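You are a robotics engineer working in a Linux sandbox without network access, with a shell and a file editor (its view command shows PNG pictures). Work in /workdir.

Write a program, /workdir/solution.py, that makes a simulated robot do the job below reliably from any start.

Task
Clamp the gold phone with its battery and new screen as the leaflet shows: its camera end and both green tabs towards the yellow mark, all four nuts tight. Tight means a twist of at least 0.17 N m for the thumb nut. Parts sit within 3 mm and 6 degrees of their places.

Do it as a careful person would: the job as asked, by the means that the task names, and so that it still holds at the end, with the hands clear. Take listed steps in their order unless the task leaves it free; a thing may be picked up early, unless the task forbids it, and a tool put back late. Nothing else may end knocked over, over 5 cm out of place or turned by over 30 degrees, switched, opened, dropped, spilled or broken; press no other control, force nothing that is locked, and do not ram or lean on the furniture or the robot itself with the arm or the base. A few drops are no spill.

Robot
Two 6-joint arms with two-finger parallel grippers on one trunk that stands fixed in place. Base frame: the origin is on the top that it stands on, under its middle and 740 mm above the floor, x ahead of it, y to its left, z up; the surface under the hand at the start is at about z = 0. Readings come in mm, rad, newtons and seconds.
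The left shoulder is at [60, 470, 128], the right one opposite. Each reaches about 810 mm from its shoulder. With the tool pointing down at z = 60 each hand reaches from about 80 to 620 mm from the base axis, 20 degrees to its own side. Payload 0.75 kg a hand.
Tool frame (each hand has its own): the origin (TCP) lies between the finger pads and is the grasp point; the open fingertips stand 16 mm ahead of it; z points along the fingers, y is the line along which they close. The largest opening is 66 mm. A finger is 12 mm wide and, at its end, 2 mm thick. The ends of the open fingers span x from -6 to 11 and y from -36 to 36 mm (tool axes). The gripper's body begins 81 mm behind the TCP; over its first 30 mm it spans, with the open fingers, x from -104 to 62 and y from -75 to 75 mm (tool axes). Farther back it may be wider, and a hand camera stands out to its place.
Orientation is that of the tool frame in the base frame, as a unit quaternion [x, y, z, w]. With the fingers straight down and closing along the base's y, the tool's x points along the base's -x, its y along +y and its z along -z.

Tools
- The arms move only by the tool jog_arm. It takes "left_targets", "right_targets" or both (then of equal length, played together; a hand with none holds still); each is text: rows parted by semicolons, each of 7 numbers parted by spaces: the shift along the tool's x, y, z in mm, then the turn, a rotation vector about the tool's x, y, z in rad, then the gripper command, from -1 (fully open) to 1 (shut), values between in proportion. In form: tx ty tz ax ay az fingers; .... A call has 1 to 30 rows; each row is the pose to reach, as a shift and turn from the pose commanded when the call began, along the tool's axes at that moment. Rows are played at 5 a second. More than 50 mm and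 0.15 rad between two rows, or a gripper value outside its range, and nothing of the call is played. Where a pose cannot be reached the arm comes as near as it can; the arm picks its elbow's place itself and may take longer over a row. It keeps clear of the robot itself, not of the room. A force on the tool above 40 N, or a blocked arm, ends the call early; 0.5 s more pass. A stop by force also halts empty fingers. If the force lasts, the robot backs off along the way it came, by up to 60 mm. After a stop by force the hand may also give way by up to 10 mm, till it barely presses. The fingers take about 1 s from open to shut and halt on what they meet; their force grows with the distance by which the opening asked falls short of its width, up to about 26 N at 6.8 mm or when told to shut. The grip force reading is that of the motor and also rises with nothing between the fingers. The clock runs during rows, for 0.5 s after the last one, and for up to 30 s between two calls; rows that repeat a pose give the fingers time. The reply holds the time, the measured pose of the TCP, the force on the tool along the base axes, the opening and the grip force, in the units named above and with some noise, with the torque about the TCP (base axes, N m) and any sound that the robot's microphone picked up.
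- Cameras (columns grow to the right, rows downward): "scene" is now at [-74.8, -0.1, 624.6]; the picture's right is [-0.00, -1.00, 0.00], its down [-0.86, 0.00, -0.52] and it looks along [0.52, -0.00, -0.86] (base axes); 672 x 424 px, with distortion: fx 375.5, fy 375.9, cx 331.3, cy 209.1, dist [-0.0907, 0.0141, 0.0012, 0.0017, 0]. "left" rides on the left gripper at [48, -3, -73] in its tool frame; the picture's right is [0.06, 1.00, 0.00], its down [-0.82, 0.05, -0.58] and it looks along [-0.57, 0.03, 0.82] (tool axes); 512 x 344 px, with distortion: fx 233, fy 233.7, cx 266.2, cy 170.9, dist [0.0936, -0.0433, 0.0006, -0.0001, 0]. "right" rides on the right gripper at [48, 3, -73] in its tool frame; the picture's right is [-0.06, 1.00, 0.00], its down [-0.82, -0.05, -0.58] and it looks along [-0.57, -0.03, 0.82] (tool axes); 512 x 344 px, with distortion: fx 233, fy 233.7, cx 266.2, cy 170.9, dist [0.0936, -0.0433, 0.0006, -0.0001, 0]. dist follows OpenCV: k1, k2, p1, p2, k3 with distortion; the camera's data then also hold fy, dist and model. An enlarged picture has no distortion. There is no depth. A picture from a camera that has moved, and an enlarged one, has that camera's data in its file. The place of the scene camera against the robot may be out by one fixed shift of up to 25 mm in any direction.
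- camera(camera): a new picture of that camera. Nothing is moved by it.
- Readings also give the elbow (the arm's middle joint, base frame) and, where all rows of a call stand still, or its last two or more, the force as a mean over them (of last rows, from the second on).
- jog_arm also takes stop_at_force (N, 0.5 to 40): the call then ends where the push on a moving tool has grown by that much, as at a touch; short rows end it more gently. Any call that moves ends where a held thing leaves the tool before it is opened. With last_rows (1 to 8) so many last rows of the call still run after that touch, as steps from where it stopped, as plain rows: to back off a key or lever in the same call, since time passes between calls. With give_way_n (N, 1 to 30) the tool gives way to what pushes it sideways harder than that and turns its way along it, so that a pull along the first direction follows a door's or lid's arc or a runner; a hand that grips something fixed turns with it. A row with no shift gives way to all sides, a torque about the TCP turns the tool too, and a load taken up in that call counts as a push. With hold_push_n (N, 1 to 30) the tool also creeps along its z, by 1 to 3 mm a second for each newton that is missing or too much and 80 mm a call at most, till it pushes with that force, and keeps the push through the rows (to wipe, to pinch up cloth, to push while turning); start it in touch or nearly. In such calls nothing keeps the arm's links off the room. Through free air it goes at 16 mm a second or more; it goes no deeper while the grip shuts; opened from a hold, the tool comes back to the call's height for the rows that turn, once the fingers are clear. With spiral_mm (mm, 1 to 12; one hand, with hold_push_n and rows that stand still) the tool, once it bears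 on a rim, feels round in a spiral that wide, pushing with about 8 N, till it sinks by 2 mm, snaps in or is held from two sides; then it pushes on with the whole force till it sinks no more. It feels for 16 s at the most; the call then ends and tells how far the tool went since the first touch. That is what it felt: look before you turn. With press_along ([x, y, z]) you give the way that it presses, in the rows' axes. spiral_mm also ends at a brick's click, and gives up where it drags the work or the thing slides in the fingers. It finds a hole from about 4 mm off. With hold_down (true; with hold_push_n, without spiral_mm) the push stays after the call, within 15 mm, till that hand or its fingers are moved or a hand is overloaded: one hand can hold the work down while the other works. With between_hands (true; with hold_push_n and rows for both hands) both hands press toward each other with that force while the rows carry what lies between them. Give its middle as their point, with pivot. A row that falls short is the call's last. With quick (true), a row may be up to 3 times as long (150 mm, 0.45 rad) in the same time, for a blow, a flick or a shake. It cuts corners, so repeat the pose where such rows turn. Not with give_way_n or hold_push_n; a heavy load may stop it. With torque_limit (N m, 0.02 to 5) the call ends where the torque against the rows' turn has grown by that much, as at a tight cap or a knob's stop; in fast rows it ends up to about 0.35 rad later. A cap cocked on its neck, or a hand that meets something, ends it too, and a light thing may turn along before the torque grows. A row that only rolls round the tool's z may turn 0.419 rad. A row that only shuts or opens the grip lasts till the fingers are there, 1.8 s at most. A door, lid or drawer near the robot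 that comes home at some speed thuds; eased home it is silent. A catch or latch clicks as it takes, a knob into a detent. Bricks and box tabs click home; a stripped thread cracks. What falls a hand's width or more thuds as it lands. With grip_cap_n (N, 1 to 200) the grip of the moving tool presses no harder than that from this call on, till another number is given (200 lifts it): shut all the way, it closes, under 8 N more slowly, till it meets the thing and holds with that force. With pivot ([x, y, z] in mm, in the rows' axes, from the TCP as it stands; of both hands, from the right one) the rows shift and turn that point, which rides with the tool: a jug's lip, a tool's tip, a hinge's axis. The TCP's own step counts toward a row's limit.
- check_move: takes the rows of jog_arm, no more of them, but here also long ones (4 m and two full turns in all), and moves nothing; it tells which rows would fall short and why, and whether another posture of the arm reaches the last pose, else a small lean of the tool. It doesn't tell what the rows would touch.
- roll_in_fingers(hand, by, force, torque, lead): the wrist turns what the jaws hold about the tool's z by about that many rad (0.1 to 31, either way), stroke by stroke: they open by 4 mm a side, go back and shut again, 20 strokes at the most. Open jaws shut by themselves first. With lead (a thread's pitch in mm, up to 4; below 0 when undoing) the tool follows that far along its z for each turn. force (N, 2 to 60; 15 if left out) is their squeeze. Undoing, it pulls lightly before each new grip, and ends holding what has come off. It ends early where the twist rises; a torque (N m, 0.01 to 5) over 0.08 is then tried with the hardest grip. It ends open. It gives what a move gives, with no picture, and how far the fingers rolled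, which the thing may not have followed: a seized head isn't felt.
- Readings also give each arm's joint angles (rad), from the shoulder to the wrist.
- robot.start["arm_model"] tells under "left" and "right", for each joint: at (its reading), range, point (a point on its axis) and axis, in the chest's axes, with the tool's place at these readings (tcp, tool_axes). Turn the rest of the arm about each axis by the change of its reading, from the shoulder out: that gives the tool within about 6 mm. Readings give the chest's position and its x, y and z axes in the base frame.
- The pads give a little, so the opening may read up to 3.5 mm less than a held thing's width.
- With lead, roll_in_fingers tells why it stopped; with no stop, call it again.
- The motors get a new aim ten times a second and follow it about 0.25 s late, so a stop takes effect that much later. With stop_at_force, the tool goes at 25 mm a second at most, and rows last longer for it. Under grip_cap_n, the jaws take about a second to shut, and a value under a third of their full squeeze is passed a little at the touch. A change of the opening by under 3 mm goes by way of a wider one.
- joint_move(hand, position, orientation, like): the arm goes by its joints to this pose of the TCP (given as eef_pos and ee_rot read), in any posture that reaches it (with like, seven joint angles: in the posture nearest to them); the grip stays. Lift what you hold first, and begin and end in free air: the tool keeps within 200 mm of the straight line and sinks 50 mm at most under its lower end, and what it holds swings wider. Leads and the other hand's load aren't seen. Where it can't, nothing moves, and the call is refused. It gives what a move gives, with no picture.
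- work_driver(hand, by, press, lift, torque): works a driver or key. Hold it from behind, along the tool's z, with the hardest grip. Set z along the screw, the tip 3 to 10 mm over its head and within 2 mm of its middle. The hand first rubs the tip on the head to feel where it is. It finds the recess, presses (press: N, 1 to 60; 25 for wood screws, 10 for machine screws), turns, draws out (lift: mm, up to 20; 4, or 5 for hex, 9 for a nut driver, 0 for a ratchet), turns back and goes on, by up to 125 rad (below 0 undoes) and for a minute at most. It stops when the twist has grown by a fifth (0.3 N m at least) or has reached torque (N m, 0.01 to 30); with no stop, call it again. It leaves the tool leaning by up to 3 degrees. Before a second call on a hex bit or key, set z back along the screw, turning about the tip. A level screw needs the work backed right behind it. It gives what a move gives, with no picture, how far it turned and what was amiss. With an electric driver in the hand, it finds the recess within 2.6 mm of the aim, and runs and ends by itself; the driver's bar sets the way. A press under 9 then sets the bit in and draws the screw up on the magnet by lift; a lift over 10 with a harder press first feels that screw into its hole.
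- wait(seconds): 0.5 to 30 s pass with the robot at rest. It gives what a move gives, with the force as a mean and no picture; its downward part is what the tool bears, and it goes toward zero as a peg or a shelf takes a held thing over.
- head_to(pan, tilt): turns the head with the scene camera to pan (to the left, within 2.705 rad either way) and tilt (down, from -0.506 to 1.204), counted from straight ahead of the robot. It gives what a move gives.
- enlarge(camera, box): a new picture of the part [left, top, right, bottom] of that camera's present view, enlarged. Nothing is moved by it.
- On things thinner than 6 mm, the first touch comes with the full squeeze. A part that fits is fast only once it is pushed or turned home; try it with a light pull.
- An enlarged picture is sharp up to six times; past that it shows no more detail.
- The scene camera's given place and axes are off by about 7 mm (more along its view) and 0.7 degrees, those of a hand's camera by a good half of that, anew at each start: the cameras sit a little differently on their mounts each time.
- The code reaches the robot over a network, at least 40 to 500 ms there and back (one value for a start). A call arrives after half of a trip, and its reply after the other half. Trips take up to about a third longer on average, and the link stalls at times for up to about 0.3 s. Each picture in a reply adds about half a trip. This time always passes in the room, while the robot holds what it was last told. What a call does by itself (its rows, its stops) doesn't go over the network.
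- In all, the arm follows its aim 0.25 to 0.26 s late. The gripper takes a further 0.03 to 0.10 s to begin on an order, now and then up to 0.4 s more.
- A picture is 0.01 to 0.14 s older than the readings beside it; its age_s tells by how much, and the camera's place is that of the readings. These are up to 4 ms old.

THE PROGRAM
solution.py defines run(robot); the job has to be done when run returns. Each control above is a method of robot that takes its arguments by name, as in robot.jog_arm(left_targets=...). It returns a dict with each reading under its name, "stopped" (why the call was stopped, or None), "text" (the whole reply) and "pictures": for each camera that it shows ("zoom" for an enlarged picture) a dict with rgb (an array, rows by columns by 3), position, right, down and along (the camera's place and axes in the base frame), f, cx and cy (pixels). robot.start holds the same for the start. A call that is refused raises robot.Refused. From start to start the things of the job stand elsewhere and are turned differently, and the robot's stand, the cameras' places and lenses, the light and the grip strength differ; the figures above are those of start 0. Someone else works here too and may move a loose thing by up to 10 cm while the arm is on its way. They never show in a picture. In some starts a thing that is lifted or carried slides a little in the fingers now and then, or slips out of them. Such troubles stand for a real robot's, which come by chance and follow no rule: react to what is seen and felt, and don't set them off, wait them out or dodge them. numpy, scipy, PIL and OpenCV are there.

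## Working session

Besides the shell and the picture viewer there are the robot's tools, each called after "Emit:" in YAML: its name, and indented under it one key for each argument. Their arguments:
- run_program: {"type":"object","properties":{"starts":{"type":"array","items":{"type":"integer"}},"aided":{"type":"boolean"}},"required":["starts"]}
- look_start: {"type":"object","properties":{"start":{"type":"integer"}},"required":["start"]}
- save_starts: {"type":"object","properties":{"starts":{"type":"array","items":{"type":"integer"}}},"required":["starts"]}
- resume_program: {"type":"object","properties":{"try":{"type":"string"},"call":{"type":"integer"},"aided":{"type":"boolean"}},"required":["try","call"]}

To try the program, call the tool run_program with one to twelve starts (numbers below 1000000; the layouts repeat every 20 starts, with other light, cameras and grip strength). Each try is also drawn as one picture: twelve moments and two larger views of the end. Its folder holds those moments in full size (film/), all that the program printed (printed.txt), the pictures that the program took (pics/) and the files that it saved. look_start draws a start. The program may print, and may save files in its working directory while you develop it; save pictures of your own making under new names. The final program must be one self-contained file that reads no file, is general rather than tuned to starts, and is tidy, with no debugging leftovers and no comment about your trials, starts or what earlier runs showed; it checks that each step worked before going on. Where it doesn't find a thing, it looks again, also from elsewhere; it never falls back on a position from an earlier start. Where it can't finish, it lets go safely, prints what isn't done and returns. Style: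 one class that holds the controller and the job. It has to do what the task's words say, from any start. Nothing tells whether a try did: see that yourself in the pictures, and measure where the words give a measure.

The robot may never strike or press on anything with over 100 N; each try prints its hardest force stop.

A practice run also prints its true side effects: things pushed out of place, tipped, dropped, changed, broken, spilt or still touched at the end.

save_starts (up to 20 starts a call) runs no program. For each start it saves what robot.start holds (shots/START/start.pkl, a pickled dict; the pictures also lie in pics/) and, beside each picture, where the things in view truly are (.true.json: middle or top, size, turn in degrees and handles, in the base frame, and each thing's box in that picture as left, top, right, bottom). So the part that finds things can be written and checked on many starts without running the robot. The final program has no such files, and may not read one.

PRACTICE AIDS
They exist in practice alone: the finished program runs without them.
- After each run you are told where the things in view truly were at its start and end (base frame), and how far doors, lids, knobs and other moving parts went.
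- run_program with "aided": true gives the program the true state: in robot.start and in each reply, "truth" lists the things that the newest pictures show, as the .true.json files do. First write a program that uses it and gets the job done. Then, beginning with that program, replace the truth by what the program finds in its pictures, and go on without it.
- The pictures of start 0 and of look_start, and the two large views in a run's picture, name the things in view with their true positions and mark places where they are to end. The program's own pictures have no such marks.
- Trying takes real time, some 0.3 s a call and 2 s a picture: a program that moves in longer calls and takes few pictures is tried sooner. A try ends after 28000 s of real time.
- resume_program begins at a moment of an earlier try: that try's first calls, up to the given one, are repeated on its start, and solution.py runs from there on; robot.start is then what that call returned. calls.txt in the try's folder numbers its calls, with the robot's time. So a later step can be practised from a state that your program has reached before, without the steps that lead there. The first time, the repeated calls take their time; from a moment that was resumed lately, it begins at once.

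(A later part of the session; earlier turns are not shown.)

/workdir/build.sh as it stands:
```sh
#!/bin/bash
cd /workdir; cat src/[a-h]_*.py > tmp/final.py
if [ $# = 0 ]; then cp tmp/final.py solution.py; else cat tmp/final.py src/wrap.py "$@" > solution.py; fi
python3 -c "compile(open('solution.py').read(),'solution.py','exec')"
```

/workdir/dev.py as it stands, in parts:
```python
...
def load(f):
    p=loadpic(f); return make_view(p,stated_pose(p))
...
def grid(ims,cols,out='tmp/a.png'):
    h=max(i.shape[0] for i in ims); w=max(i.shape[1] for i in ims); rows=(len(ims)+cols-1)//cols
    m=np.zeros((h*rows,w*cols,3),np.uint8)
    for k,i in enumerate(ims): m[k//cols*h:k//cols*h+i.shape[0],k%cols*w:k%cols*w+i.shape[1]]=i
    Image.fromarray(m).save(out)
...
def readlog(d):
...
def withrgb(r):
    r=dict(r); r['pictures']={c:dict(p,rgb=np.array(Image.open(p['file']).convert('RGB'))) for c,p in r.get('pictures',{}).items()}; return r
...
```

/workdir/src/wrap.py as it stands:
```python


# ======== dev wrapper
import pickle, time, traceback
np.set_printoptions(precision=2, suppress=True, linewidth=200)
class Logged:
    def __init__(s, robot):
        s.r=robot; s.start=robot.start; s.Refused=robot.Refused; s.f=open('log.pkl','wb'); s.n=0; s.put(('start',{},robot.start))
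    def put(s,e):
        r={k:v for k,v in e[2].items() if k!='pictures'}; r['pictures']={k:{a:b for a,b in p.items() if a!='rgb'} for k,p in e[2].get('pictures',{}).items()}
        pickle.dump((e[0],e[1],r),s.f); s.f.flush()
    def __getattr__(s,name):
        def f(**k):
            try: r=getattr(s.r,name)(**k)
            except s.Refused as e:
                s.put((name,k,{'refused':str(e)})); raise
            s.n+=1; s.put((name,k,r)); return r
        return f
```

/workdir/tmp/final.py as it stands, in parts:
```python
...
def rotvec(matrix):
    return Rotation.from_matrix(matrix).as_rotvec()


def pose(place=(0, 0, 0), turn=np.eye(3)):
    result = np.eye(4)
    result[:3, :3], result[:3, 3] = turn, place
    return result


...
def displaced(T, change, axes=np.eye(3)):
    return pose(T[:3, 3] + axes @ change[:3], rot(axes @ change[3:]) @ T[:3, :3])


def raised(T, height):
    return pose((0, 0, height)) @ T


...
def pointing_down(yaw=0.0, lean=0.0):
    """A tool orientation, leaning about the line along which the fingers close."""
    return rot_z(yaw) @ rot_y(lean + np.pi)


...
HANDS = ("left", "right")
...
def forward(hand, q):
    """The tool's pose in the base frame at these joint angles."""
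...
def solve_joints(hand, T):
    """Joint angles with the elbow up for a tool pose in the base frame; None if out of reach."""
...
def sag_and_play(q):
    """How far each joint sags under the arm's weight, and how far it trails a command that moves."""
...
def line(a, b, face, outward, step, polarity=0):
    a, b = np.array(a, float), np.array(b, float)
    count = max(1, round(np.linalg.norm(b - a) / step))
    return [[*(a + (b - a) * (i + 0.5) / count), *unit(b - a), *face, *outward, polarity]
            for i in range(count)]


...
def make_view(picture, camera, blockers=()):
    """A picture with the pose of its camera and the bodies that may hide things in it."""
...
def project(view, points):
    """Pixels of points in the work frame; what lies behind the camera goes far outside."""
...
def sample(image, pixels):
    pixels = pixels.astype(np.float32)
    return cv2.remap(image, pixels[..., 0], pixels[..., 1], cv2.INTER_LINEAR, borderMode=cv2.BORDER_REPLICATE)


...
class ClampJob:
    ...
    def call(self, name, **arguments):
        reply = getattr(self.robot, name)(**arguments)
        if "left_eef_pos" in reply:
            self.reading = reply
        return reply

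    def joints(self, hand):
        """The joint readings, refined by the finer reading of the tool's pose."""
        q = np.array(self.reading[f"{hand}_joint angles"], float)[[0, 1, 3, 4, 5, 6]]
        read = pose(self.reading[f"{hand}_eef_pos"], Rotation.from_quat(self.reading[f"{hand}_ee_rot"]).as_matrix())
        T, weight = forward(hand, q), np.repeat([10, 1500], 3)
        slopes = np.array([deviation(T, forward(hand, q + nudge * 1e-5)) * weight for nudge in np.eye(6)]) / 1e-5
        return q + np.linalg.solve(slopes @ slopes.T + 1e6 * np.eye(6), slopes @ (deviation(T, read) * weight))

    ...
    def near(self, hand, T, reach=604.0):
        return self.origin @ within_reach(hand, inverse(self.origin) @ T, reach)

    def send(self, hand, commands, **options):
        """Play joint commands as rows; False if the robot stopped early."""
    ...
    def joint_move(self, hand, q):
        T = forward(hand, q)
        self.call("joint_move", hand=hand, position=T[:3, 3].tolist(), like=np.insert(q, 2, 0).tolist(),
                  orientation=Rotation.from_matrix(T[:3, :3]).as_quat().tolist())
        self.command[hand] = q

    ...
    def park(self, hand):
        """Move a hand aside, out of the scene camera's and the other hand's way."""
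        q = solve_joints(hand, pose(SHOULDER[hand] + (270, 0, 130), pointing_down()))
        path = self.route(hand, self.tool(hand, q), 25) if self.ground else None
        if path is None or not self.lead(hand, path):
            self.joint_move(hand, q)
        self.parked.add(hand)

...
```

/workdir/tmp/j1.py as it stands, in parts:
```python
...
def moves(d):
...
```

View /workdir/start0/pics/000_scene.png

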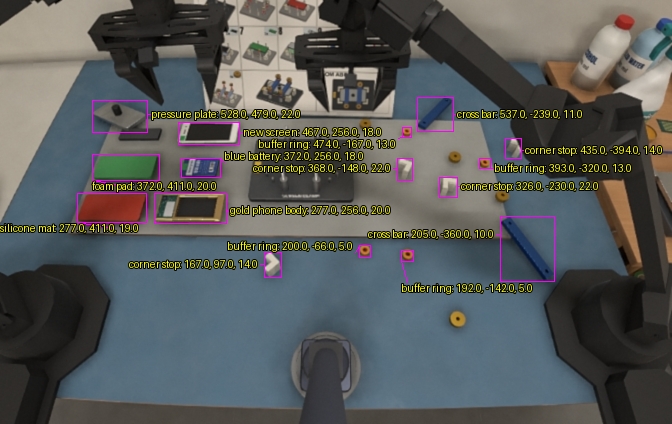

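```bash
cd /workdir; cat > tmp/j5.py <<'EOF'
exec(open('tmp/j1.py').read().split("if __name__")[0])
M=moves('runs/010_start10'); M=[m for m in M if m.h=='left']
print(len(M))
# mid all:78, wrist:54, fast/slow 36 ; far wrist:54
far=M[78+54+36:78+54+36+54]
for m in far[:44]:
    T=forward('left',m.Q[-1]); Tm=forward('left',m.q1)
    print(T[:3,3], (rotvec(T[:3,:3]@pointing_down(0.3).T)*1e3).round(1),'|',((m.q1-m.Q[-1])*1e3).round(1),'|',(Tm[:3,3]-T[:3,3]).round(1),np.array(m.r['left_wrist_force']).round(0))
print(far[3].r['text'])
EOF
python3 tmp/j5.py
```

```text
258
[425.23  21.49 117.51] [-27.3 -22.2  -0. ] | [ 4.3 42.4 -1.3  0.7  5.6  2.9] | [ -3.2  -0.2 -24.1] [  8. -12.   0.]
[425.03  21.51 117.51] [-27.2 -21.3  -0.1] | [ 4.1 39.3  3.6  0.2 -0.6  2.8] | [ -2.7  -0.5 -23.8] [  8. -12.   1.]
[424.84  21.54 117.5 ] [-27.1 -20.3  -0.3] | [ 4.  39.1  3.7 -0.5 -1.1  2.7] | [ -2.5  -0.5 -23.7] [  8. -11.   1.]
[424.64  21.56 117.5 ] [-27.  -19.3  -0.4] | [ 4.  39.   3.6 -1.2 -1.7  2.7] | [ -2.3  -0.5 -23.6] [  9. -10.   1.]
[424.45  21.58 117.49] [-26.9 -18.3  -0.5] | [ 4.2 38.4  4.3 -1.9 -2.5  2.8] | [ -2.2  -0.5 -23.5] [  8. -10.   0.]
[424.25  21.6  117.49] [-26.8 -17.4  -0.7] | [  4.1  27.4  28.9  -3.3 -15.1   2.7] | [ -2.5   0.4 -24.4] [  9. -11.   2.]
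[424.06  21.62 117.49] [-26.7 -16.4  -0.8] | [ 3.8 21.2  2.2  2.2  8.2  1.9] | [ -3.5   0.1 -12.9] [-8.  8. -2.]
[423.86  21.64 117.48] [-26.6 -15.4  -0.9] | [ 3.8 21.6 -3.3  1.3  9.9  1.9] | [ -3.1  -0.1 -11.5] [-8.  8. -2.]
[423.67  21.66 117.48] [-26.4 -14.4  -1.1] | [ 3.4 25.   3.3  1.   2.   1.6] | [ -2.5  -0.3 -15.4] [ 5. -6.  0.]
[423.47  21.69 117.48] [-26.3 -13.5  -1.2] | [ 3.4 24.3  7.7 -0.4 -0.9  1.5] | [ -2.3  -0.1 -16.3] [ 5. -5.  1.]
[423.28  21.71 117.47] [-26.2 -12.5  -1.3] | [ 3.1 26.  21.3 -0.9 -9.8  1.3] | [ -2.3   0.3 -21.3] [  9. -10.   1.]
[423.08  21.73 117.47] [-26.1 -11.5  -1.5] | [  3.   25.9  21.5  -1.6 -10.4   1.3] | [ -2.1   0.3 -21.3] [ 7. -9.  1.]
[422.89  21.75 117.47] [-26.  -10.5  -1.6] | [  3.   25.9  21.5  -2.3 -11.1   1.3] | [ -1.9   0.3 -21.3] [ 7. -8.  1.]
[422.69  21.77 117.47] [-25.9  -9.6  -1.7] | [  2.9  25.1  22.8  -3.  -12.2   1.2] | [ -1.8   0.4 -21.2] [ 7. -9.  1.]
[422.5   21.8  117.46] [-25.8  -8.6  -1.9] | [  3.2  25.4  31.7  -3.9 -17.7   1.3] | [ -1.9   0.6 -24. ] [  9. -12.   1.]
[422.3   21.82 117.46] [-25.7  -7.6  -2. ] | [ 3.2 20.6 28.1 -0.  -6.7  1.9] | [ -3.4   1.3 -20.2] [-3.  4. -2.]
[422.11  21.84 117.46] [-25.6  -6.6  -2.1] | [ 2.7 20.5 24.9  0.6 -5.4  1.1] | [ -3.2   1.3 -19.2] [-4.  2. -2.]
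[421.91  21.86 117.46] [-25.5  -5.7  -2.3] | [ 2.6 20.3 24.7 -0.1 -6.   1. ] | [ -2.9   1.3 -19. ] [-3.  3. -1.]
[421.72  21.88 117.46] [-25.4  -4.7  -2.4] | [  2.8  21.9  22.3  -1.  -10.8   1.1] | [ -2.1   0.3 -19.2] [ 6. -8.  2.]
[421.52  21.91 117.45] [-25.2  -3.7  -2.6] | [  2.7  21.7  22.4  -1.8 -11.3   1.1] | [ -1.9   0.3 -19.1] [ 6. -8.  2.]
[421.33  21.93 117.45] [-25.1  -2.7  -2.7] | [  2.6  17.2  46.   -2.5 -22.7   1.5] | [ -2.5   1.4 -23.5] [ 10. -12.   1.]
[421.52  21.91 117.45] [-25.2  -3.7  -2.6] | [  2.4  14.1  50.9  -0.5 -21.4   0.9] | [ -3.3   2.  -23.2] [-1.  1. -3.]
[421.72  21.88 117.46] [-25.4  -4.7  -2.4] | [  2.4  13.9  49.    0.2 -19.3   0.9] | [ -3.4   2.  -22.5] [-3.  3. -2.]
[421.91  21.86 117.46] [-25.5  -5.7  -2.3] | [  2.8  13.9  48.   -0.3 -18.2   1. ] | [ -3.6   2.  -22.2] [-2.  3. -2.]
[422.11  21.84 117.46] [-25.6  -6.6  -2.1] | [  2.4  13.5  47.7   0.4 -17.3   0.8] | [ -3.6   2.1 -21.9] [-2.  3. -3.]
[422.3   21.82 117.46] [-25.7  -7.6  -2. ] | [  2.3  11.3  35.9   1.5 -10.2   0.8] | [ -3.4   1.6 -17.1] [-5.  6. -2.]
[422.5   21.8  117.46] [-25.8  -8.6  -1.9] | [ 2.2 11.7 34.4  2.2 -8.7  0.8] | [ -3.5   1.6 -16.9] [-5.  5. -2.]
[422.69  21.77 117.47] [-25.9  -9.6  -1.7] | [ 2.1 11.8 33.6  2.8 -7.3  0.7] | [ -3.7   1.7 -16.7] [-5.  6. -3.]
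[422.89  21.75 117.47] [-26.  -10.5  -1.6] | [ 2.2 13.  12.3  0.3 -4.5  1. ] | [ -1.7   0.  -11.2] [ 3. -4.  2.]
[423.08  21.73 117.47] [-26.1 -11.5  -1.5] | [ 2.  13.4 12.3  1.  -4.1  0.3] | [ -1.8   0.1 -11.3] [ 2. -4.  3.]
[423.28  21.71 117.47] [-26.2 -12.5  -1.3] | [ 2.  13.5 12.3  1.7 -3.5  0.3] | [ -2.    0.1 -11.4] [ 3. -4.  1.]
[423.47  21.69 117.48] [-26.3 -13.5  -1.2] | [ 1.9 13.6 12.5  2.4 -2.7  0.2] | [ -2.1   0.2 -11.5] [ 3. -4.  1.]
[423.67  21.66 117.48] [-26.4 -14.4  -1.1] | [ 1.6 13.  14.8  2.4 -2.7  1.3] | [ -2.2   0.5 -11.9] [ 3. -3.  2.]
[423.86  21.64 117.48] [-26.6 -15.4  -0.9] | [ 1.5 13.  15.   3.1 -2.   1.2] | [ -2.4   0.6 -12. ] [ 2. -3.  1.]
[424.06  21.62 117.49] [-26.7 -16.4  -0.8] | [ 1.6 21.6 -3.   3.8 12.5 -0. ] | [ -2.8   0.8 -11.6] [-8. 10. -2.]
[424.25  21.6  117.49] [-26.8 -17.4  -0.7] | [ 1.4 21.9 -3.7  4.5 13.4 -0.1] | [ -2.9   0.9 -11.6] [-7.  9. -1.]
[424.45  21.58 117.49] [-26.9 -18.3  -0.5] | [ 1.3 22.  -3.8  5.1 14.  -0.2] | [ -3.    0.9 -11.6] [-7. 10. -2.]
[424.64  21.56 117.5 ] [-27.  -19.3  -0.4] | [ 1.3 21.9 -3.9  5.8 14.8 -0.2] | [ -3.2   0.9 -11.5] [-6.  9. -2.]
[424.84  21.54 117.5 ] [-27.1 -20.3  -0.3] | [ 1.8 25.6  9.6  0.9 -0.9  0.8] | [ -2.    0.5 -17.6] [ 2. -3.  0.]
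[425.03  21.51 117.51] [-27.2 -21.3  -0.1] | [ 1.6 25.8  9.1  2.3 -1.2  0.7] | [ -2.    0.4 -17.6] [ 4. -6.  1.]
[425.23  21.49 117.51] [-27.3 -22.2   0. ] | [ 1.6 25.5  9.8  3.  -1.1  0.7] | [ -2.2   0.4 -17.6] [ 4. -5.  0.]
[425.42  21.47 117.52] [-27.4 -23.2   0.1] | [ 1.5 23.6  7.9  3.   5.4  0.5] | [ -2.8   1.1 -16. ] [-6.  6. -2.]
[425.62  21.45 117.52] [-27.5 -24.2   0.3] | [ 1.3 23.7  6.1  3.7  7.5  0.4] | [ -2.9   1.3 -15.5] [-6.  7. -3.]
[425.81  21.43 117.53] [-27.6 -25.2   0.4] | [ 1.  23.3  5.8  5.   7.7  0.3] | [ -3.    1.2 -15.2] [-6.  8. -2.]
time_s: 178.8
left_eef_pos: [422.3, 21.1, 93.9]
left_ee_rot: [-0.149, 0.989, 0.003, -0.002]
left_wrist_force: [8.7, -10.1, 0.6]
left_torque: [0.04, 0.1, 0.02]
left_finger_gap: 66.0
left_gripper_force: 0.0
left_joint angles: [0.892, 0.981, 0.0, 0.429, 0.002, 1.74, 1.189]
left_elbow: [237.1, 250.0, 246.0]
right_eef_pos: [329.5, -470.0, 253.1]
right_ee_rot: [-0.001, 1.0, -0.001, -0.008]
right_wrist_force: [-0.1, -0.8, -0.3]
right_torque: [0.0, -0.01, -0.02]
right_finger_gap: 66.0
right_gripper_force: 0.0
right_joint angles: [0.002, -0.283, 0.0, 1.787, -0.002, 1.655, -0.002]
right_elbow: [32.9, -470.0, 433.2]
left joints allow a turn about the tool's z of: [4.189, -1.745]
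chest position: [0.1, -0.1, 128.0]
chest axes: [[1.0, 0.0, 0.0], [0.0, 1.0, 0.0], [0.0, 0.0, 1.0]]
head pan, tilt: [0.051, 1.105]
```

```bash
cd /workdir; cat > src/exp3.py <<'EOF'
KINDS={}
def experiment(robot):
    j=ClampJob(robot); h='left'; out=open('dev.txt','w'); P=lambda *a:print(*a,file=out,flush=True)
    for k in HANDS: j.park(k)
    for name,p in (('far',(424,23,100)),('mid',(330,80,130))):
        T=pose(p,pointing_down(0.3)); q=solve_joints(h,T); j.joint_move(h,solve_joints(h,j.near(h,raised(T,40),600))); c=q-sag_and_play(q)[0]
        def rec(cmd):
            t=j.reading['time_s']
            try: j.joint_move(h,cmd)
            except robot.Refused as e: P('refused',e); return
            P(((cmd-c)*1e3).round(1),((j.joints(h)-q)*1e3).round(1),np.array(j.reading['left_wrist_force']).round(0),round(j.reading['time_s']-t,1))
        P(name)
        if name=='far':
            for i in list(range(0,14))+list(range(14,6,-1)): rec(c+np.array([0,0,0,1,1,0])*10e-4*i)
        else:
            k=np.array([.6,1,.9,.5,.5,.6])*2e-3
            for i in list(range(0,14))+list(range(14,-6,-1)): rec(c+k*i)
    P(j.reading['text'][:300])
def run(robot):
    experiment(Logged(robot))
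EOF
./build.sh src/exp3.py
```

```text
(no output)
```

Emit:
run_program:
  starts: [10]

```text
start 10: the program ran to its end; ended at 55 s after 60 calls; force stops 0; side effects: none; picture: runs/011_start10/film.png
truly, at the start (base frame, mm): corner stop middle [240.0, -49.0, 22.0], turned -140.0 degrees; corner stop middle [428.0, -326.0, 22.0], turned 33.0 degrees; corner stop middle [119.0, -317.0, 14.0], turned -119.0 degrees; corner stop middle [477.0, -392.0, 14.0], turned -52.0 degrees; silicone mat middle [277.0, 411.0, 19.0], turned -90.0 degrees; blue battery middle [372.0, 256.0, 18.0], turned -90.0 degrees; gold phone body middle [277.0, 256.0, 20.0], turned -90.0 degrees; new screen middle [467.0, 256.0, 18.0], turned -90.0 degrees; foam pad middle [372.0, 411.0, 20.0], turned -90.0 degrees; pressure plate middle [552.0, 392.0, 19.0], turned 23.0 degrees; cross bar middle [442.0, -194.0, 13.0], turned -90.0 degrees; cross bar middle [540.0, -235.0, 11.0], turned -174.0 degrees; buffer ring middle [325.0, -221.0, 13.0], turned 142.0 degrees; buffer ring middle [186.0, -167.0, 5.0], turned 144.0 degrees; buffer ring middle [219.0, -363.0, 5.0], turned -55.0 degrees; buffer ring middle [337.0, -123.0, 13.0], turned 137.0 degrees
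truly, at the end (base frame, mm): corner stop middle [240.0, -49.0, 22.0], turned -140.0 degrees; corner stop middle [428.0, -326.0, 22.0], turned 33.0 degrees; corner stop middle [119.0, -317.0, 14.0], turned -119.0 degrees; corner stop middle [477.0, -392.0, 14.0], turned -52.0 degrees; silicone mat middle [277.0, 411.0, 19.0], turned -90.0 degrees; blue battery middle [372.0, 256.0, 18.0], turned -90.0 degrees; gold phone body middle [277.0, 256.0, 20.0], turned -90.0 degrees; new screen middle [467.0, 256.0, 18.0], turned -90.0 degrees; foam pad middle [372.0, 411.0, 20.0], turned -90.0 degrees; pressure plate middle [552.0, 392.0, 19.0], turned 23.0 degrees; cross bar middle [442.0, -194.0, 13.0], turned -90.0 degrees; cross bar middle [540.0, -235.0, 11.0], turned -174.0 degrees; buffer ring middle [325.0, -221.0, 13.0], turned 142.0 degrees; buffer ring middle [186.0, -167.0, 5.0], turned 144.0 degrees; buffer ring middle [219.0, -363.0, 5.0], turned -55.0 degrees; buffer ring middle [337.0, -123.0, 13.0], turned 137.0 degrees
```

```bash
cd /workdir; cat runs/011_start10/dev.txt
```

```text
far
[0. 0. 0. 0. 0. 0.] [ -0.7  -0.  -10.1   1.8  10.9  -1.6] [ 2. -4.  0.] 0.9
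[0. 0. 0. 1. 1. 0.] [ -0.8   0.5  20.9   1.6 -15.5  -1.8] [  9. -10.   1.] 0.9
[0. 0. 0. 2. 2. 0.] [ -0.7   0.3  20.9   1.6 -15.3  -1.7] [  9. -11.   1.] 0.8
[0. 0. 0. 3. 3. 0.] [ -0.7  -0.1  21.5   1.6 -15.5  -1.7] [  9. -11.   1.] 0.8
[0. 0. 0. 4. 4. 0.] [ -0.7  -1.7  23.1   7.2 -11.3  -2.4] [ 2. -3. -1.] 0.9
[0. 0. 0. 5. 5. 0.] [ -0.7  -1.7  22.4   7.2 -10.5  -2.4] [ 3. -4. -1.] 0.8
[0. 0. 0. 6. 6. 0.] [-0.7 -1.4 21.1  7.2 -9.6 -2.4] [ 3. -3. -2.] 0.8
[0. 0. 0. 7. 7. 0.] [-0.7 -1.5 21.   7.2 -9.5 -2.4] [  8. -11.   1.] 0.8
[0. 0. 0. 8. 8. 0.] [-0.7 -1.6 21.   7.2 -9.4 -2.4] [  8. -10.  -0.] 0.9
[0. 0. 0. 9. 9. 0.] [ -0.6  -0.4 -18.9   7.   23.4  -2.2] [-7.  8. -1.] 1.0
[ 0.  0.  0. 10. 10.  0.] [-0.8  8.7  5.8  7.6  1.6 -2.5] [  9. -11.   1.] 0.8
[ 0.  0.  0. 11. 11.  0.] [-0.8  2.6 15.9  7.6 -3.3 -2.5] [  9. -11.   2.] 0.8
[ 0.  0.  0. 12. 12.  0.] [-0.7 -0.2 18.4 12.   5.4 -2.5] [-2.  3. -3.] 0.8
[ 0.  0.  0. 13. 13.  0.] [-0.6 -0.5 18.1 12.   5.5 -2.5] [-2.  3. -2.] 0.9
[ 0.  0.  0. 14. 14.  0.] [-0.8  0.1 16.5 12.7  5.3 -2.5] [-3.  3. -2.] 0.8
[ 0.  0.  0. 13. 13.  0.] [-0.8 -0.2 16.1 12.7  5.4 -2.5] [-1.  2. -3.] 0.8
[ 0.  0.  0. 12. 12.  0.] [-0.7 -0.7 16.5 12.7  5.1 -1.8] [-1.  2. -3.] 0.9
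[ 0.  0.  0. 11. 11.  0.] [-1.  -1.  15.2 13.3  5.8 -1.9] [-1.  1. -2.] 0.8
[ 0.  0.  0. 10. 10.  0.] [-0.9 -1.2 15.  13.4  5.9 -1.8] [-3.  4. -2.] 0.8
[0. 0. 0. 9. 9. 0.] [-0.6 -3.9 -4.4 11.5 17.  -2.3] [-7.  9. -3.] 0.8
[0. 0. 0. 8. 8. 0.] [-0.7 -1.1 11.7  8.6 -1.4 -2.3] [ 3. -4.  0.] 0.9
[0. 0. 0. 7. 7. 0.] [-0.3 -1.3 11.7  7.4 -1.6 -2.1] [ 3. -3.  1.] 0.8
mid
[0. 0. 0. 0. 0. 0.] [ -5.5  13.9 -16.5   0.1  12.3  -2.5] [ 5. -6.  0.] 1.0
[1.2 2.  1.8 1.  1.  1.2] [-2.8 14.  -7.   0.2  2.7  0.2] [ 5. -7.  0.] 0.8
[2.4 4.  3.6 2.  2.  2.4] [-2.7 13.9 -1.5  0.7 -1.3  0.3] [ 5. -7.  1.] 0.8
[3.6 6.  5.4 3.  3.  3.6] [-2.3 12.7  1.8  5.4 -2.4  0. ] [ 4. -5.  1.] 0.8
[4.8 8.  7.2 4.  4.  4.8] [-2.  12.5  4.9  4.9 -3.8  0.3] [ 4. -6.  1.] 0.9
[ 6. 10.  9.  5.  5.  6.] [-2.  13.   4.7  6.2  5.4  2.1] [ 2. -2. -0.] 0.8
[ 7.2 12.  10.8  6.   6.   7.2] [ 0.4 12.4  8.   5.1  1.5  4.5] [ 4. -4.  1.] 0.8
[ 8.4 14.  12.6  7.   7.   8.4] [ 1.3 12.7  8.6  6.3  3.5  5. ] [ 4. -4.  2.] 0.9
[ 9.6 16.  14.4  8.   8.   9.6] [ 3.1 13.2  8.2  7.5  3.8  6.7] [ 1. -1.  1.] 0.8
[10.8 18.  16.2  9.   9.  10.8] [ 3.8 12.6 10.3  9.3 14.6  7.1] [-1.  2. -0.] 0.9
[12. 20. 18. 10. 10. 12.] [ 4.5 12.5 10.8  9.9 12.7  7.7] [1. 0. 2.] 0.8
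[13.2 22.  19.8 11.  11.  13.2] [ 4.8 12.8 16.3 10.5  4.8  7.9] [ 2. -3.  2.] 0.8
[14.4 24.  21.6 12.  12.  14.4] [ 7.3 13.1 16.5 12.6  8.9 10. ] [1. 0. 2.] 0.9
[15.6 26.  23.4 13.  13.  15.6] [ 7.6 13.6 18.9 16.1  8.2  9.7] [1. 1. 2.] 0.9
[16.8 28.  25.2 14.  14.  16.8] [ 9.4 19.1 19.  15.9 17.5 11.6] [-0.  1.  1.] 0.9
[15.6 26.  23.4 13.  13.  15.6] [ 9.7 19.2 19.3 15.8 17.4 11.9] [-0.  2.  1.] 0.8
[14.4 24.  21.6 12.  12.  14.4] [10.4 19.1 19.5 12.1 16.  13.4] [-2.  2.  0.] 0.8
[13.2 22.  19.8 11.  11.  13.2] [11.1 18.4 19.1 11.  11.4 14. ] [ 0. -1.  0.] 0.9
[12. 20. 18. 10. 10. 12.] [10.9 18.5 18.6 11.6 14.6 13.8] [-1.  1. -2.] 0.8
[10.8 18.  16.2  9.   9.  10.8] [10.6 18.3 17.6 10.8 13.7 13.7] [-4.  5. -2.] 0.8
[ 9.6 16.  14.4  8.   8.   9.6] [10.8 18.6 15.9  8.   6.7 14.1] [ 1. -1. -0.] 0.9
[ 8.4 14.  12.6  7.   7.   8.4] [10.9 18.3 16.1  8.   6.1 14.2] [ 1. -0. -1.] 0.8
[ 7.2 12.  10.8  6.   6.   7.2] [11.  18.  15.9  6.2  1.6 14.5] [ 1. -2. -1.] 0.8
[ 6. 10.  9.  5.  5.  6.] [10.8 17.5 15.   6.8  5.4 14.3] [-1.  1. -3.] 0.9
[4.8 8.  7.2 4.  4.  4.8] [ 9.4 17.7 12.4  7.2  2.7 11.3] [ 0. -2. -2.] 0.8
[3.6 6.  5.4 3.  3.  3.6] [ 7.8 17.5 11.5  7.   3.2  9.6] [-1. -0. -4.] 0.8
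[2.4 4.  3.6 2.  2.  2.4] [ 5.6 17.1  9.1  7.4  3.7  7.4] [-0. -0. -3.] 0.9
[1.2 2.  1.8 1.  1.  1.2] [ 5.9 15.   8.2  2.5 -0.1  6.6] [ 1. -0. -2.] 0.8
[0. 0. 0. 0. 0. 0.] [ 5.8 14.7  4.9  3.1  1.7  6.5] [ 0.  0. -3.] 0.8
[-1.2 -2.  -1.8 -1.  -1.  -1.2] [ 3.2 13.5  0.1  2.9  3.3  3.8] [-1. -1. -3.] 0.9
[-2.4 -4.  -3.6 -2.  -2.  -2.4] [ 2.7  7.2 -0.9 -2.3 -1.3  4. ] [ 3. -4. -1.] 0.8
[-3.6 -6.  -5.4 -3.  -3.  -3.6] [ 2.   6.1 -1.9 -2.2 -2.7  2.9] [ 1. -4. -2.] 0.8
[-4.8 -8.  -7.2 -4.  -4.  -4.8] [-0.3  4.2 -2.4 -2.3 -1.4  0.7] [-1.  1. -4.] 0.9
[ -6. -10.  -9.  -5.  -5.  -6.] [-0.9  3.5 -2.7 -2.4 -3.1 -1.4] [-1.  0. -4.] 0.8
time_s: 54.7
left_eef_pos: [331.4, 79.5, 129.1]
left_ee_rot: [-0.149, 0.989, -0.001, 0.002]
left_wrist_force: [-1.1, 0.2, -3.6]
left_torque: [-0.01, -0.02, 0.07]
left_finger_gap: 66.0
left_gripper_force: 0.0
left_joint angles: [0.963, 0.429, 0.0, 1.299, -0.002, 1.412, 1.264]
left_elbow: [162.0, 323.
```

```bash
cd /workdir; cat > src/exp3.py <<'EOF'
KINDS={}
def experiment(robot):
    j=ClampJob(robot); h='left'; D={}
    for k in HANDS: j.park(k)
    which=int(abs(robot.start['left_eef_pos'][0]*10))%2
    def go(T):
        j.call('joint_move',hand=h,position=T[:3,3].tolist(),orientation=Rotation.from_matrix(T[:3,:3]).as_quat().tolist(),like=np.insert(solve_joints(h,T),2,0).tolist())
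    for name,p,yaw in (('a',(632,470,110),0.0),('b',(632,470,110),0.9)):
        T=pose(p,pointing_down(yaw)); go(raised(T,20)); go(T)
        for ax in ((0,2,3,4) if name=='a' else (3,4,5)):
            for i in range(30):
                t=displaced(T,np.eye(6)[ax]*i*(-0.15 if ax==0 else 0.25 if ax==2 else 1e-3)); go(t)
                D.setdefault((name,ax),[]).append((t,solve_joints(h,t),j.joints(h),j.reading['left_wrist_force'],j.reading['left_torque']))
    pickle.dump(D,open('D.pkl','wb'))
def run(robot):
    experiment(Logged(robot))
EOF
./build.sh src/exp3.py
```

```text
(no output)
```

Emit:
run_program:
  starts: [10]

```text
start 10: the program crashed; ended at 4 s after 2 calls; force stops 0; side effects: none; picture: runs/012_start10/film.png
truly, at the start (base frame, mm): corner stop middle [240.0, -49.0, 22.0], turned -140.0 degrees; corner stop middle [428.0, -326.0, 22.0], turned 33.0 degrees; corner stop middle [119.0, -317.0, 14.0], turned -119.0 degrees; corner stop middle [477.0, -392.0, 14.0], turned -52.0 degrees; silicone mat middle [277.0, 411.0, 19.0], turned -90.0 degrees; blue battery middle [372.0, 256.0, 18.0], turned -90.0 degrees; gold phone body middle [277.0, 256.0, 20.0], turned -90.0 degrees; new screen middle [467.0, 256.0, 18.0], turned -90.0 degrees; foam pad middle [372.0, 411.0, 20.0], turned -90.0 degrees; pressure plate middle [552.0, 392.0, 19.0], turned 23.0 degrees; cross bar middle [442.0, -194.0, 13.0], turned -90.0 degrees; cross bar middle [540.0, -235.0, 11.0], turned -174.0 degrees; buffer ring middle [325.0, -221.0, 13.0], turned 142.0 degrees; buffer ring middle [186.0, -167.0, 5.0], turned 144.0 degrees; buffer ring middle [219.0, -363.0, 5.0], turned -55.0 degrees; buffer ring middle [337.0, -123.0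, 13.0], turned 137.0 degrees
truly, at the end (base frame, mm): corner stop middle [240.0, -49.0, 22.0], turned -140.0 degrees; corner stop middle [428.0, -326.0, 22.0], turned 33.0 degrees; corner stop middle [119.0, -317.0, 14.0], turned -119.0 degrees; corner stop middle [477.0, -392.0, 14.0], turned -52.0 degrees; silicone mat middle [277.0, 411.0, 19.0], turned -90.0 degrees; blue battery middle [372.0, 256.0, 18.0], turned -90.0 degrees; gold phone body middle [277.0, 256.0, 20.0], turned -90.0 degrees; new screen middle [467.0, 256.0, 18.0], turned -90.0 degrees; foam pad middle [372.0, 411.0, 20.0], turned -90.0 degrees; pressure plate middle [552.0, 392.0, 19.0], turned 23.0 degrees; cross bar middle [442.0, -194.0, 13.0], turned -90.0 degrees; cross bar middle [540.0, -235.0, 11.0], turned -174.0 degrees; buffer ring middle [325.0, -221.0, 13.0], turned 142.0 degrees; buffer ring middle [186.0, -167.0, 5.0], turned 144.0 degrees; buffer ring middle [219.0, -363.0, 5.0], turned -55.0 degrees; buffer ring middle [337.0, -123.0, 13.0], turned 137.0 degrees
Traceback (most recent call last):
  File "solution.py", line 850, in run
    experiment(Logged(robot))
    ~~~~~~~~~~^^^^^^^^^^^^^^^
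  File "solution.py", line 843, in experiment
    T=pose(p,pointing_down(yaw)); go(raised(T,20)); go(T)
                                  ~~^^^^^^^^^^^^^^
  File "solution.py", line 841, in go
    j.call('joint_move',hand=h,position=T[:3,3].tolist(),orientation=Rotation.from_matrix(T[:3,:3]).as_quat().tolist(),like=np.insert(solve_joints(h,T),2,0).tolist())
                                                                                                                            ~~~~~~~~~^^^^^^^^^^^^^^^^^^^^^^^
IndexError: index 2 is out of bounds for axis 0 with size 1
```

```bash
cd /workdir; sed -i 's/(632,470,110)/(625,470,95)/g' src/exp3.py; ./build.sh src/exp3.py; python3 -c "
exec(open('dev.py').read()); print(solve_joints('left',pose((625,470,122),pointing_down())),solve_joints('left',pose((625,470,95),pointing_down())))"
```

```text
[-0.    0.88  0.53 -0.    1.73 -0.  ] [-0.    0.85  0.67 -0.    1.62 -0.  ]
```

Emit:
run_program:
  starts: [10]

```text
start 10: the program ran to its end; ended at 184 s after 216 calls; force stops 0; side effects: none; picture: runs/013_start10/film.png
truly, at the start (base frame, mm): corner stop middle [240.0, -49.0, 22.0], turned -140.0 degrees; corner stop middle [428.0, -326.0, 22.0], turned 33.0 degrees; corner stop middle [119.0, -317.0, 14.0], turned -119.0 degrees; corner stop middle [477.0, -392.0, 14.0], turned -52.0 degrees; silicone mat middle [277.0, 411.0, 19.0], turned -90.0 degrees; blue battery middle [372.0, 256.0, 18.0], turned -90.0 degrees; gold phone body middle [277.0, 256.0, 20.0], turned -90.0 degrees; new screen middle [467.0, 256.0, 18.0], turned -90.0 degrees; foam pad middle [372.0, 411.0, 20.0], turned -90.0 degrees; pressure plate middle [552.0, 392.0, 19.0], turned 23.0 degrees; cross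 bar middle [442.0, -194.0, 13.0], turned -90.0 degrees; cross bar middle [540.0, -235.0, 11.0], turned -174.0 degrees; buffer ring middle [325.0, -221.0, 13.0], turned 142.0 degrees; buffer ring middle [186.0, -167.0, 5.0], turned 144.0 degrees; buffer ring middle [219.0, -363.0, 5.0], turned -55.0 degrees; buffer ring middle [337.0, -123.0, 13.0], turned 137.0 degrees
truly, at the end (base frame, mm): corner stop middle [240.0, -49.0, 22.0], turned -140.0 degrees; corner stop middle [428.0, -326.0, 22.0], turned 33.0 degrees; corner stop middle [119.0, -317.0, 14.0], turned -119.0 degrees; corner stop middle [477.0, -392.0, 14.0], turned -52.0 degrees; silicone mat middle [277.0, 411.0, 19.0], turned -90.0 degrees; blue battery middle [372.0, 256.0, 18.0], turned -90.0 degrees; gold phone body middle [277.0, 256.0, 20.0], turned -90.0 degrees; new screen middle [467.0, 256.0, 18.0], turned -90.0 degrees; foam pad middle [372.0, 411.0, 20.0], turned -90.0 degrees; pressure plate middle [552.0, 392.0, 19.0], turned 23.0 degrees; cross bar middle [442.0, -194.0, 13.0], turned -90.0 degrees; cross bar middle [540.0, -235.0, 11.0], turned -174.0 degrees; buffer ring middle [325.0, -221.0, 13.0], turned 142.0 degrees; buffer ring middle [186.0, -167.0, 5.0], turned 144.0 degrees; buffer ring middle [219.0, -363.0, 5.0], turned -55.0 degrees; buffer ring middle [337.0, -123.0, 13.0], turned 137.0 degrees
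```

```bash
cd /workdir; cat > tmp/j6.py <<'EOF'
exec(open('dev.py').read())
D=pickle.load(open('runs/013_start10/D.pkl','rb'))
im=np.full((1000,1600,3),255,np.uint8); cols=[(0,0,0),(255,0,0),(0,160,0),(255,0,255),(0,0,255),(0,180,180)]
for n,(k,v) in enumerate(D.items()):
    ox,oy=n%4*400+10,n//4*500+250
    cv2.putText(im,str(k),(ox,oy-230),0,.6,(0,0,0))
    for t in range(-40,41,10): cv2.line(im,(ox,oy+t*5),(ox+360,oy+t*5),(220,220,220))
    q=np.array([e[2] for e in v]); q=(q-q[0])*1e3; c=np.array([e[1] for e in v]); c=(c-c[0])*1e3; F=np.array([e[3] for e in v])
    for j in range(6):
        cv2.polylines(im,[np.c_[ox+np.arange(30)*12,oy-q[:,j]*5].astype(np.int32)],False,cols[j],2)
        cv2.polylines(im,[np.c_[ox+np.arange(30)*12,oy-c[:,j]*5].astype(np.int32)],False,cols[j],1)
    cv2.polylines(im,[np.c_[ox+np.arange(30)*12,oy+200-F[:,0]*3].astype(np.int32)],False,(150,100,0),2)
grid([im],1)
EOF
python3 tmp/j6.py
```

```text
(no output)
```

View /workdir/tmp/a.png

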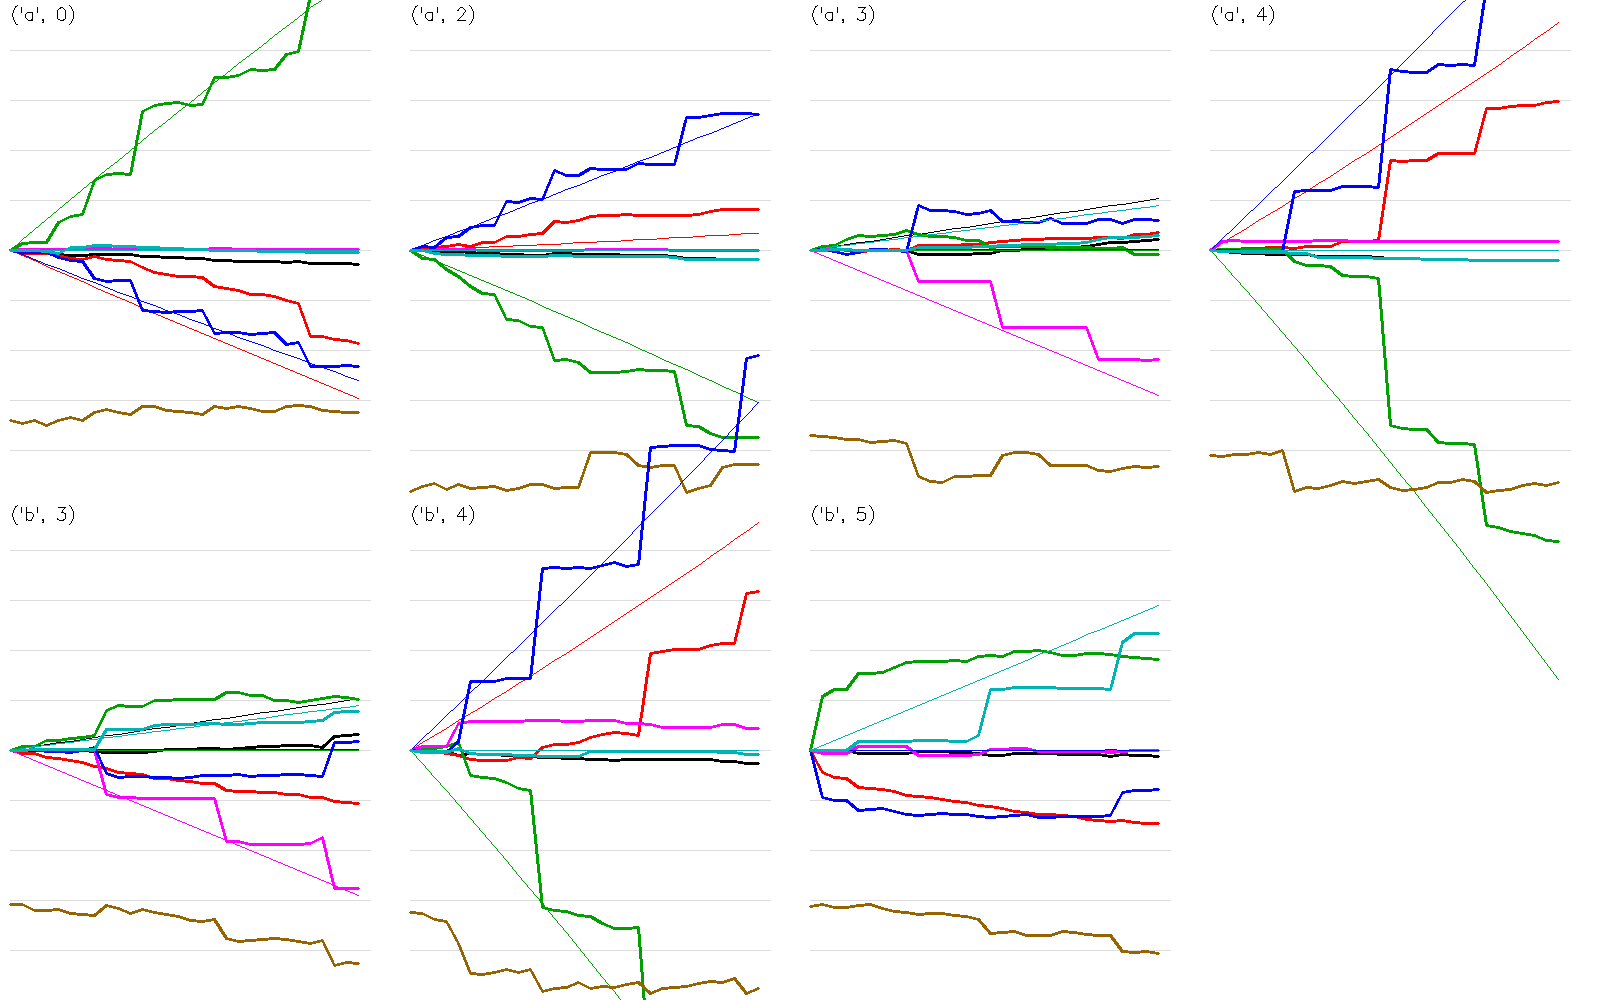

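```bash
cd /workdir; cat > src/exp3.py <<'EOF'
KINDS={}
def experiment(robot):
    j=ClampJob(robot); h='left'; D={}
    for k in HANDS: j.park(k)
    def go(T,w):
        q=solve_joints(h,T); j.send(h,[q+np.eye(6)[5]*x for x in w]+[q])
    for name,p,yaw,w in (('far',(625,470,95),0.0,[.025]),('far2',(625,470,95),0.9,[.025,-.025]),('mid',(330,80,130),0.3,[.025])):
        T=pose(p,pointing_down(yaw)); j.joint_move(h,solve_joints(h,raised(T,20))); go(T,w)
        for ax in ((0,2,4) if name!='far2' else (0,2)):
            for i in range(30):
                t=displaced(T,np.eye(6)[ax]*i*(-0.15 if ax==0 else 0.25 if ax==2 else 1e-3)*(2 if name=='mid' and ax<3 else 1)); go(t,w)
                D.setdefault((name,ax),[]).append((t,solve_joints(h,t),j.joints(h),j.reading['left_wrist_force'],j.reading['left_torque']))
    pickle.dump(D,open('D.pkl','wb'))
def run(robot):
    experiment(Logged(robot))
EOF
./build.sh src/exp3.py
```

```text
(no output)
```

Emit:
run_program:
  starts: [10]

```text
start 10: the program ran to its end; ended at 274 s after 248 calls; force stops 0; side effects: none; picture: runs/014_start10/film.png
truly, at the start (base frame, mm): corner stop middle [240.0, -49.0, 22.0], turned -140.0 degrees; corner stop middle [428.0, -326.0, 22.0], turned 33.0 degrees; corner stop middle [119.0, -317.0, 14.0], turned -119.0 degrees; corner stop middle [477.0, -392.0, 14.0], turned -52.0 degrees; silicone mat middle [277.0, 411.0, 19.0], turned -90.0 degrees; blue battery middle [372.0, 256.0, 18.0], turned -90.0 degrees; gold phone body middle [277.0, 256.0, 20.0], turned -90.0 degrees; new screen middle [467.0, 256.0, 18.0], turned -90.0 degrees; foam pad middle [372.0, 411.0, 20.0], turned -90.0 degrees; pressure plate middle [552.0, 392.0, 19.0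], turned 23.0 degrees; cross bar middle [442.0, -194.0, 13.0], turned -90.0 degrees; cross bar middle [540.0, -235.0, 11.0], turned -174.0 degrees; buffer ring middle [325.0, -221.0, 13.0], turned 142.0 degrees; buffer ring middle [186.0, -167.0, 5.0], turned 144.0 degrees; buffer ring middle [219.0, -363.0, 5.0], turned -55.0 degrees; buffer ring middle [337.0, -123.0, 13.0], turned 137.0 degrees
truly, at the end (base frame, mm): corner stop middle [240.0, -49.0, 22.0], turned -140.0 degrees; corner stop middle [428.0, -326.0, 22.0], turned 33.0 degrees; corner stop middle [119.0, -317.0, 14.0], turned -119.0 degrees; corner stop middle [477.0, -392.0, 14.0], turned -52.0 degrees; silicone mat middle [277.0, 411.0, 19.0], turned -90.0 degrees; blue battery middle [372.0, 256.0, 18.0], turned -90.0 degrees; gold phone body middle [277.0, 256.0, 20.0], turned -90.0 degrees; new screen middle [467.0, 256.0, 18.0], turned -90.0 degrees; foam pad middle [372.0, 411.0, 20.0], turned -90.0 degrees; pressure plate middle [552.0, 392.0, 19.0], turned 23.0 degrees; cross bar middle [442.0, -194.0, 13.0], turned -90.0 degrees; cross bar middle [540.0, -235.0, 11.0], turned -174.0 degrees; buffer ring middle [325.0, -221.0, 13.0], turned 142.0 degrees; buffer ring middle [186.0, -167.0, 5.0], turned 144.0 degrees; buffer ring middle [219.0, -363.0, 5.0], turned -55.0 degrees; buffer ring middle [337.0, -123.0, 13.0], turned 137.0 degrees
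```

```bash
cd /workdir; sed -i 's/013_start10/014_start10/' tmp/j6.py; sed -i 's/^grid(\[im\],1)/grid([cv2.resize(im,None,fx=.75,fy=.75,interpolation=cv2.INTER_AREA)],1)/' tmp/j6.py; python3 tmp/j6.py
```

```text
(no output)
```

View /workdir/tmp/a.png

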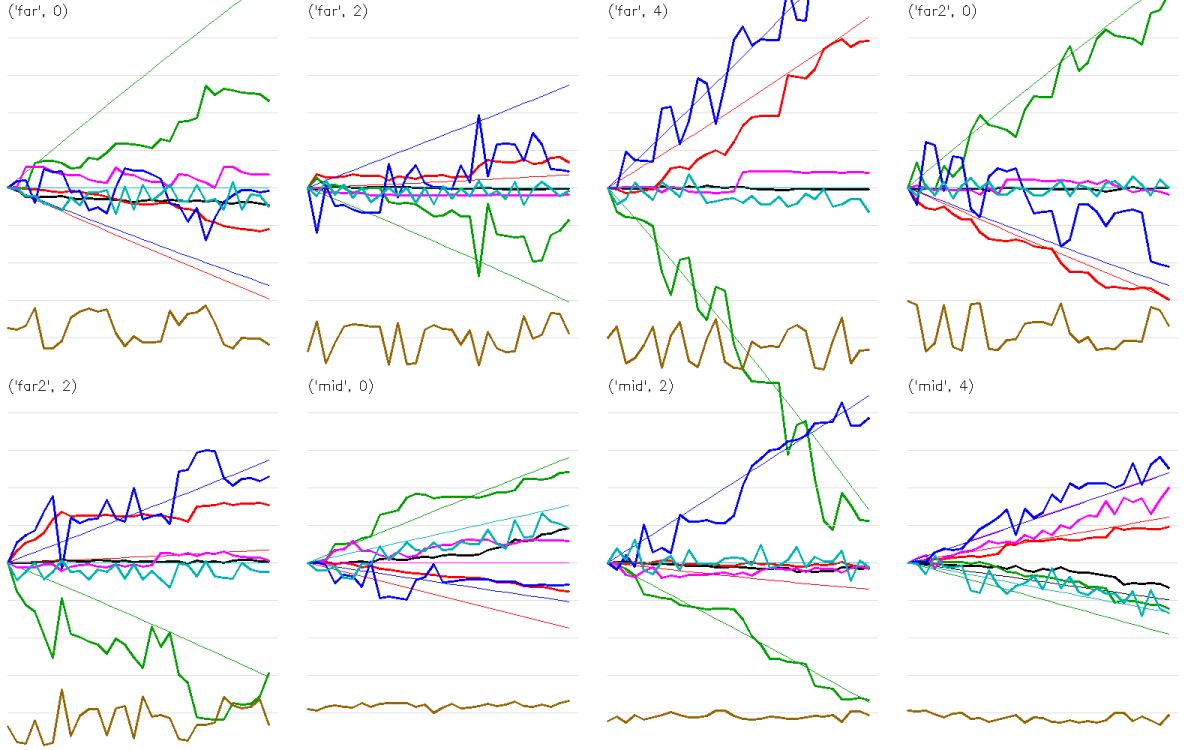

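```bash
cd /workdir
cat > tmp/fake.py <<'EOF'
exec(open('dev.py').read())
class Fake:
    """scene pictures and enlargements from the recorded tiles"""
    def __init__(s,d):
        L=readlog(d); s.start=withrgb(L[0][2]); s.n=0
        s.scene=[withrgb(r) for n,a,r in L if n=='camera'][0]
        s.tiles=[r['pictures']['zoom'] for n,a,r in L if n=='enlarge']; s.cache={}
        s.truth=[r['truth'] for n,a,r in L if n=='camera' and 'truth' in r] or [s.start.get('truth',[])]; s.truth=s.truth[0]
        s.last=[r for n,a,r in L if n=='head_to'][0]
    def camera(s,camera): return s.scene
    def head_to(s,**k): return s.last
    def enlarge(s,camera,box):
        s.n+=1
        p=s.scene['pictures']['scene']; K=np.array([[p['f'],0,p['cx']],[0,p['fy'],p['cy']],[0,0,1]])
        c=cv2.undistortPoints(np.array([[[(box[0]+box[2])/2,(box[1]+box[3])/2]]],float),K,np.array(p['dist'],float))[0,0]
        f=p['f']*672/(box[2]-box[0]); q=dict(f=f,cx=336-c[0]*f,cy=212-c[1]*f)
        u,w=np.meshgrid((np.arange(672)-q['cx'])/f,(np.arange(424)-q['cy'])/f)
        v=make_view(p,np.eye(4)); out=sample(p['rgb'],project(v,np.stack([u,w,np.ones_like(u)],-1)*100)).copy(); best=np.full(u.shape,-1.)
        for t in s.tiles:
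            x,y=u*t['f']+t['cx'],w*t['f']+t['cy']; m=np.minimum(np.minimum(x,671-x),np.minimum(y,423-y)); ok=(m>0)&(m>best)
            if ok.any():
                if t['file'] not in s.cache: s.cache[t['file']]=np.array(Image.open(t['file']).convert('RGB'))
                im=s.cache[t['file']]; k=t['f']/f
                if k>1.4: im=cv2.GaussianBlur(im,(0,0),k*.35)
                out[ok]=sample(im,np.stack([x,y],-1))[ok]; best[ok]=m[ok]
        q['rgb']=out; return {'pictures':{'zoom':q}}
if __name__=='__main__' and len(sys.argv)>1 and sys.argv[1]=='tiles':
    F=Fake('runs/009_start3'); print({k:v for k,v in F.tiles[7].items()},F.truth[0])
    grid([F.scene['pictures']['scene']['rgb'],F.enlarge('scene',[380,120,604,261])['pictures']['zoom']['rgb']],2)
EOF
python3 tmp/fake.py tiles
```

```text
{'position': array([-68. ,   0.1, 631.3]), 'right': array([ 0., -1.,  0.]), 'down': array([-0.81, -0.  , -0.58]), 'along': array([ 0.58,  0.  , -0.81]), 'f': 1626.5, 'cx': 1254.1, 'cy': 659.7, 'age_s': 0.035, 'file': 'runs/009_start3/pics/013_zoom.png'} {'name': 'corner stop', 'centre': [442.0, -147.0, 22.0], 'size': [25.0, 25.0, 28.0], 'yaw': -77.0, 'tilt': 0, 'foot_top_z': [8.0, 36.0]}
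```

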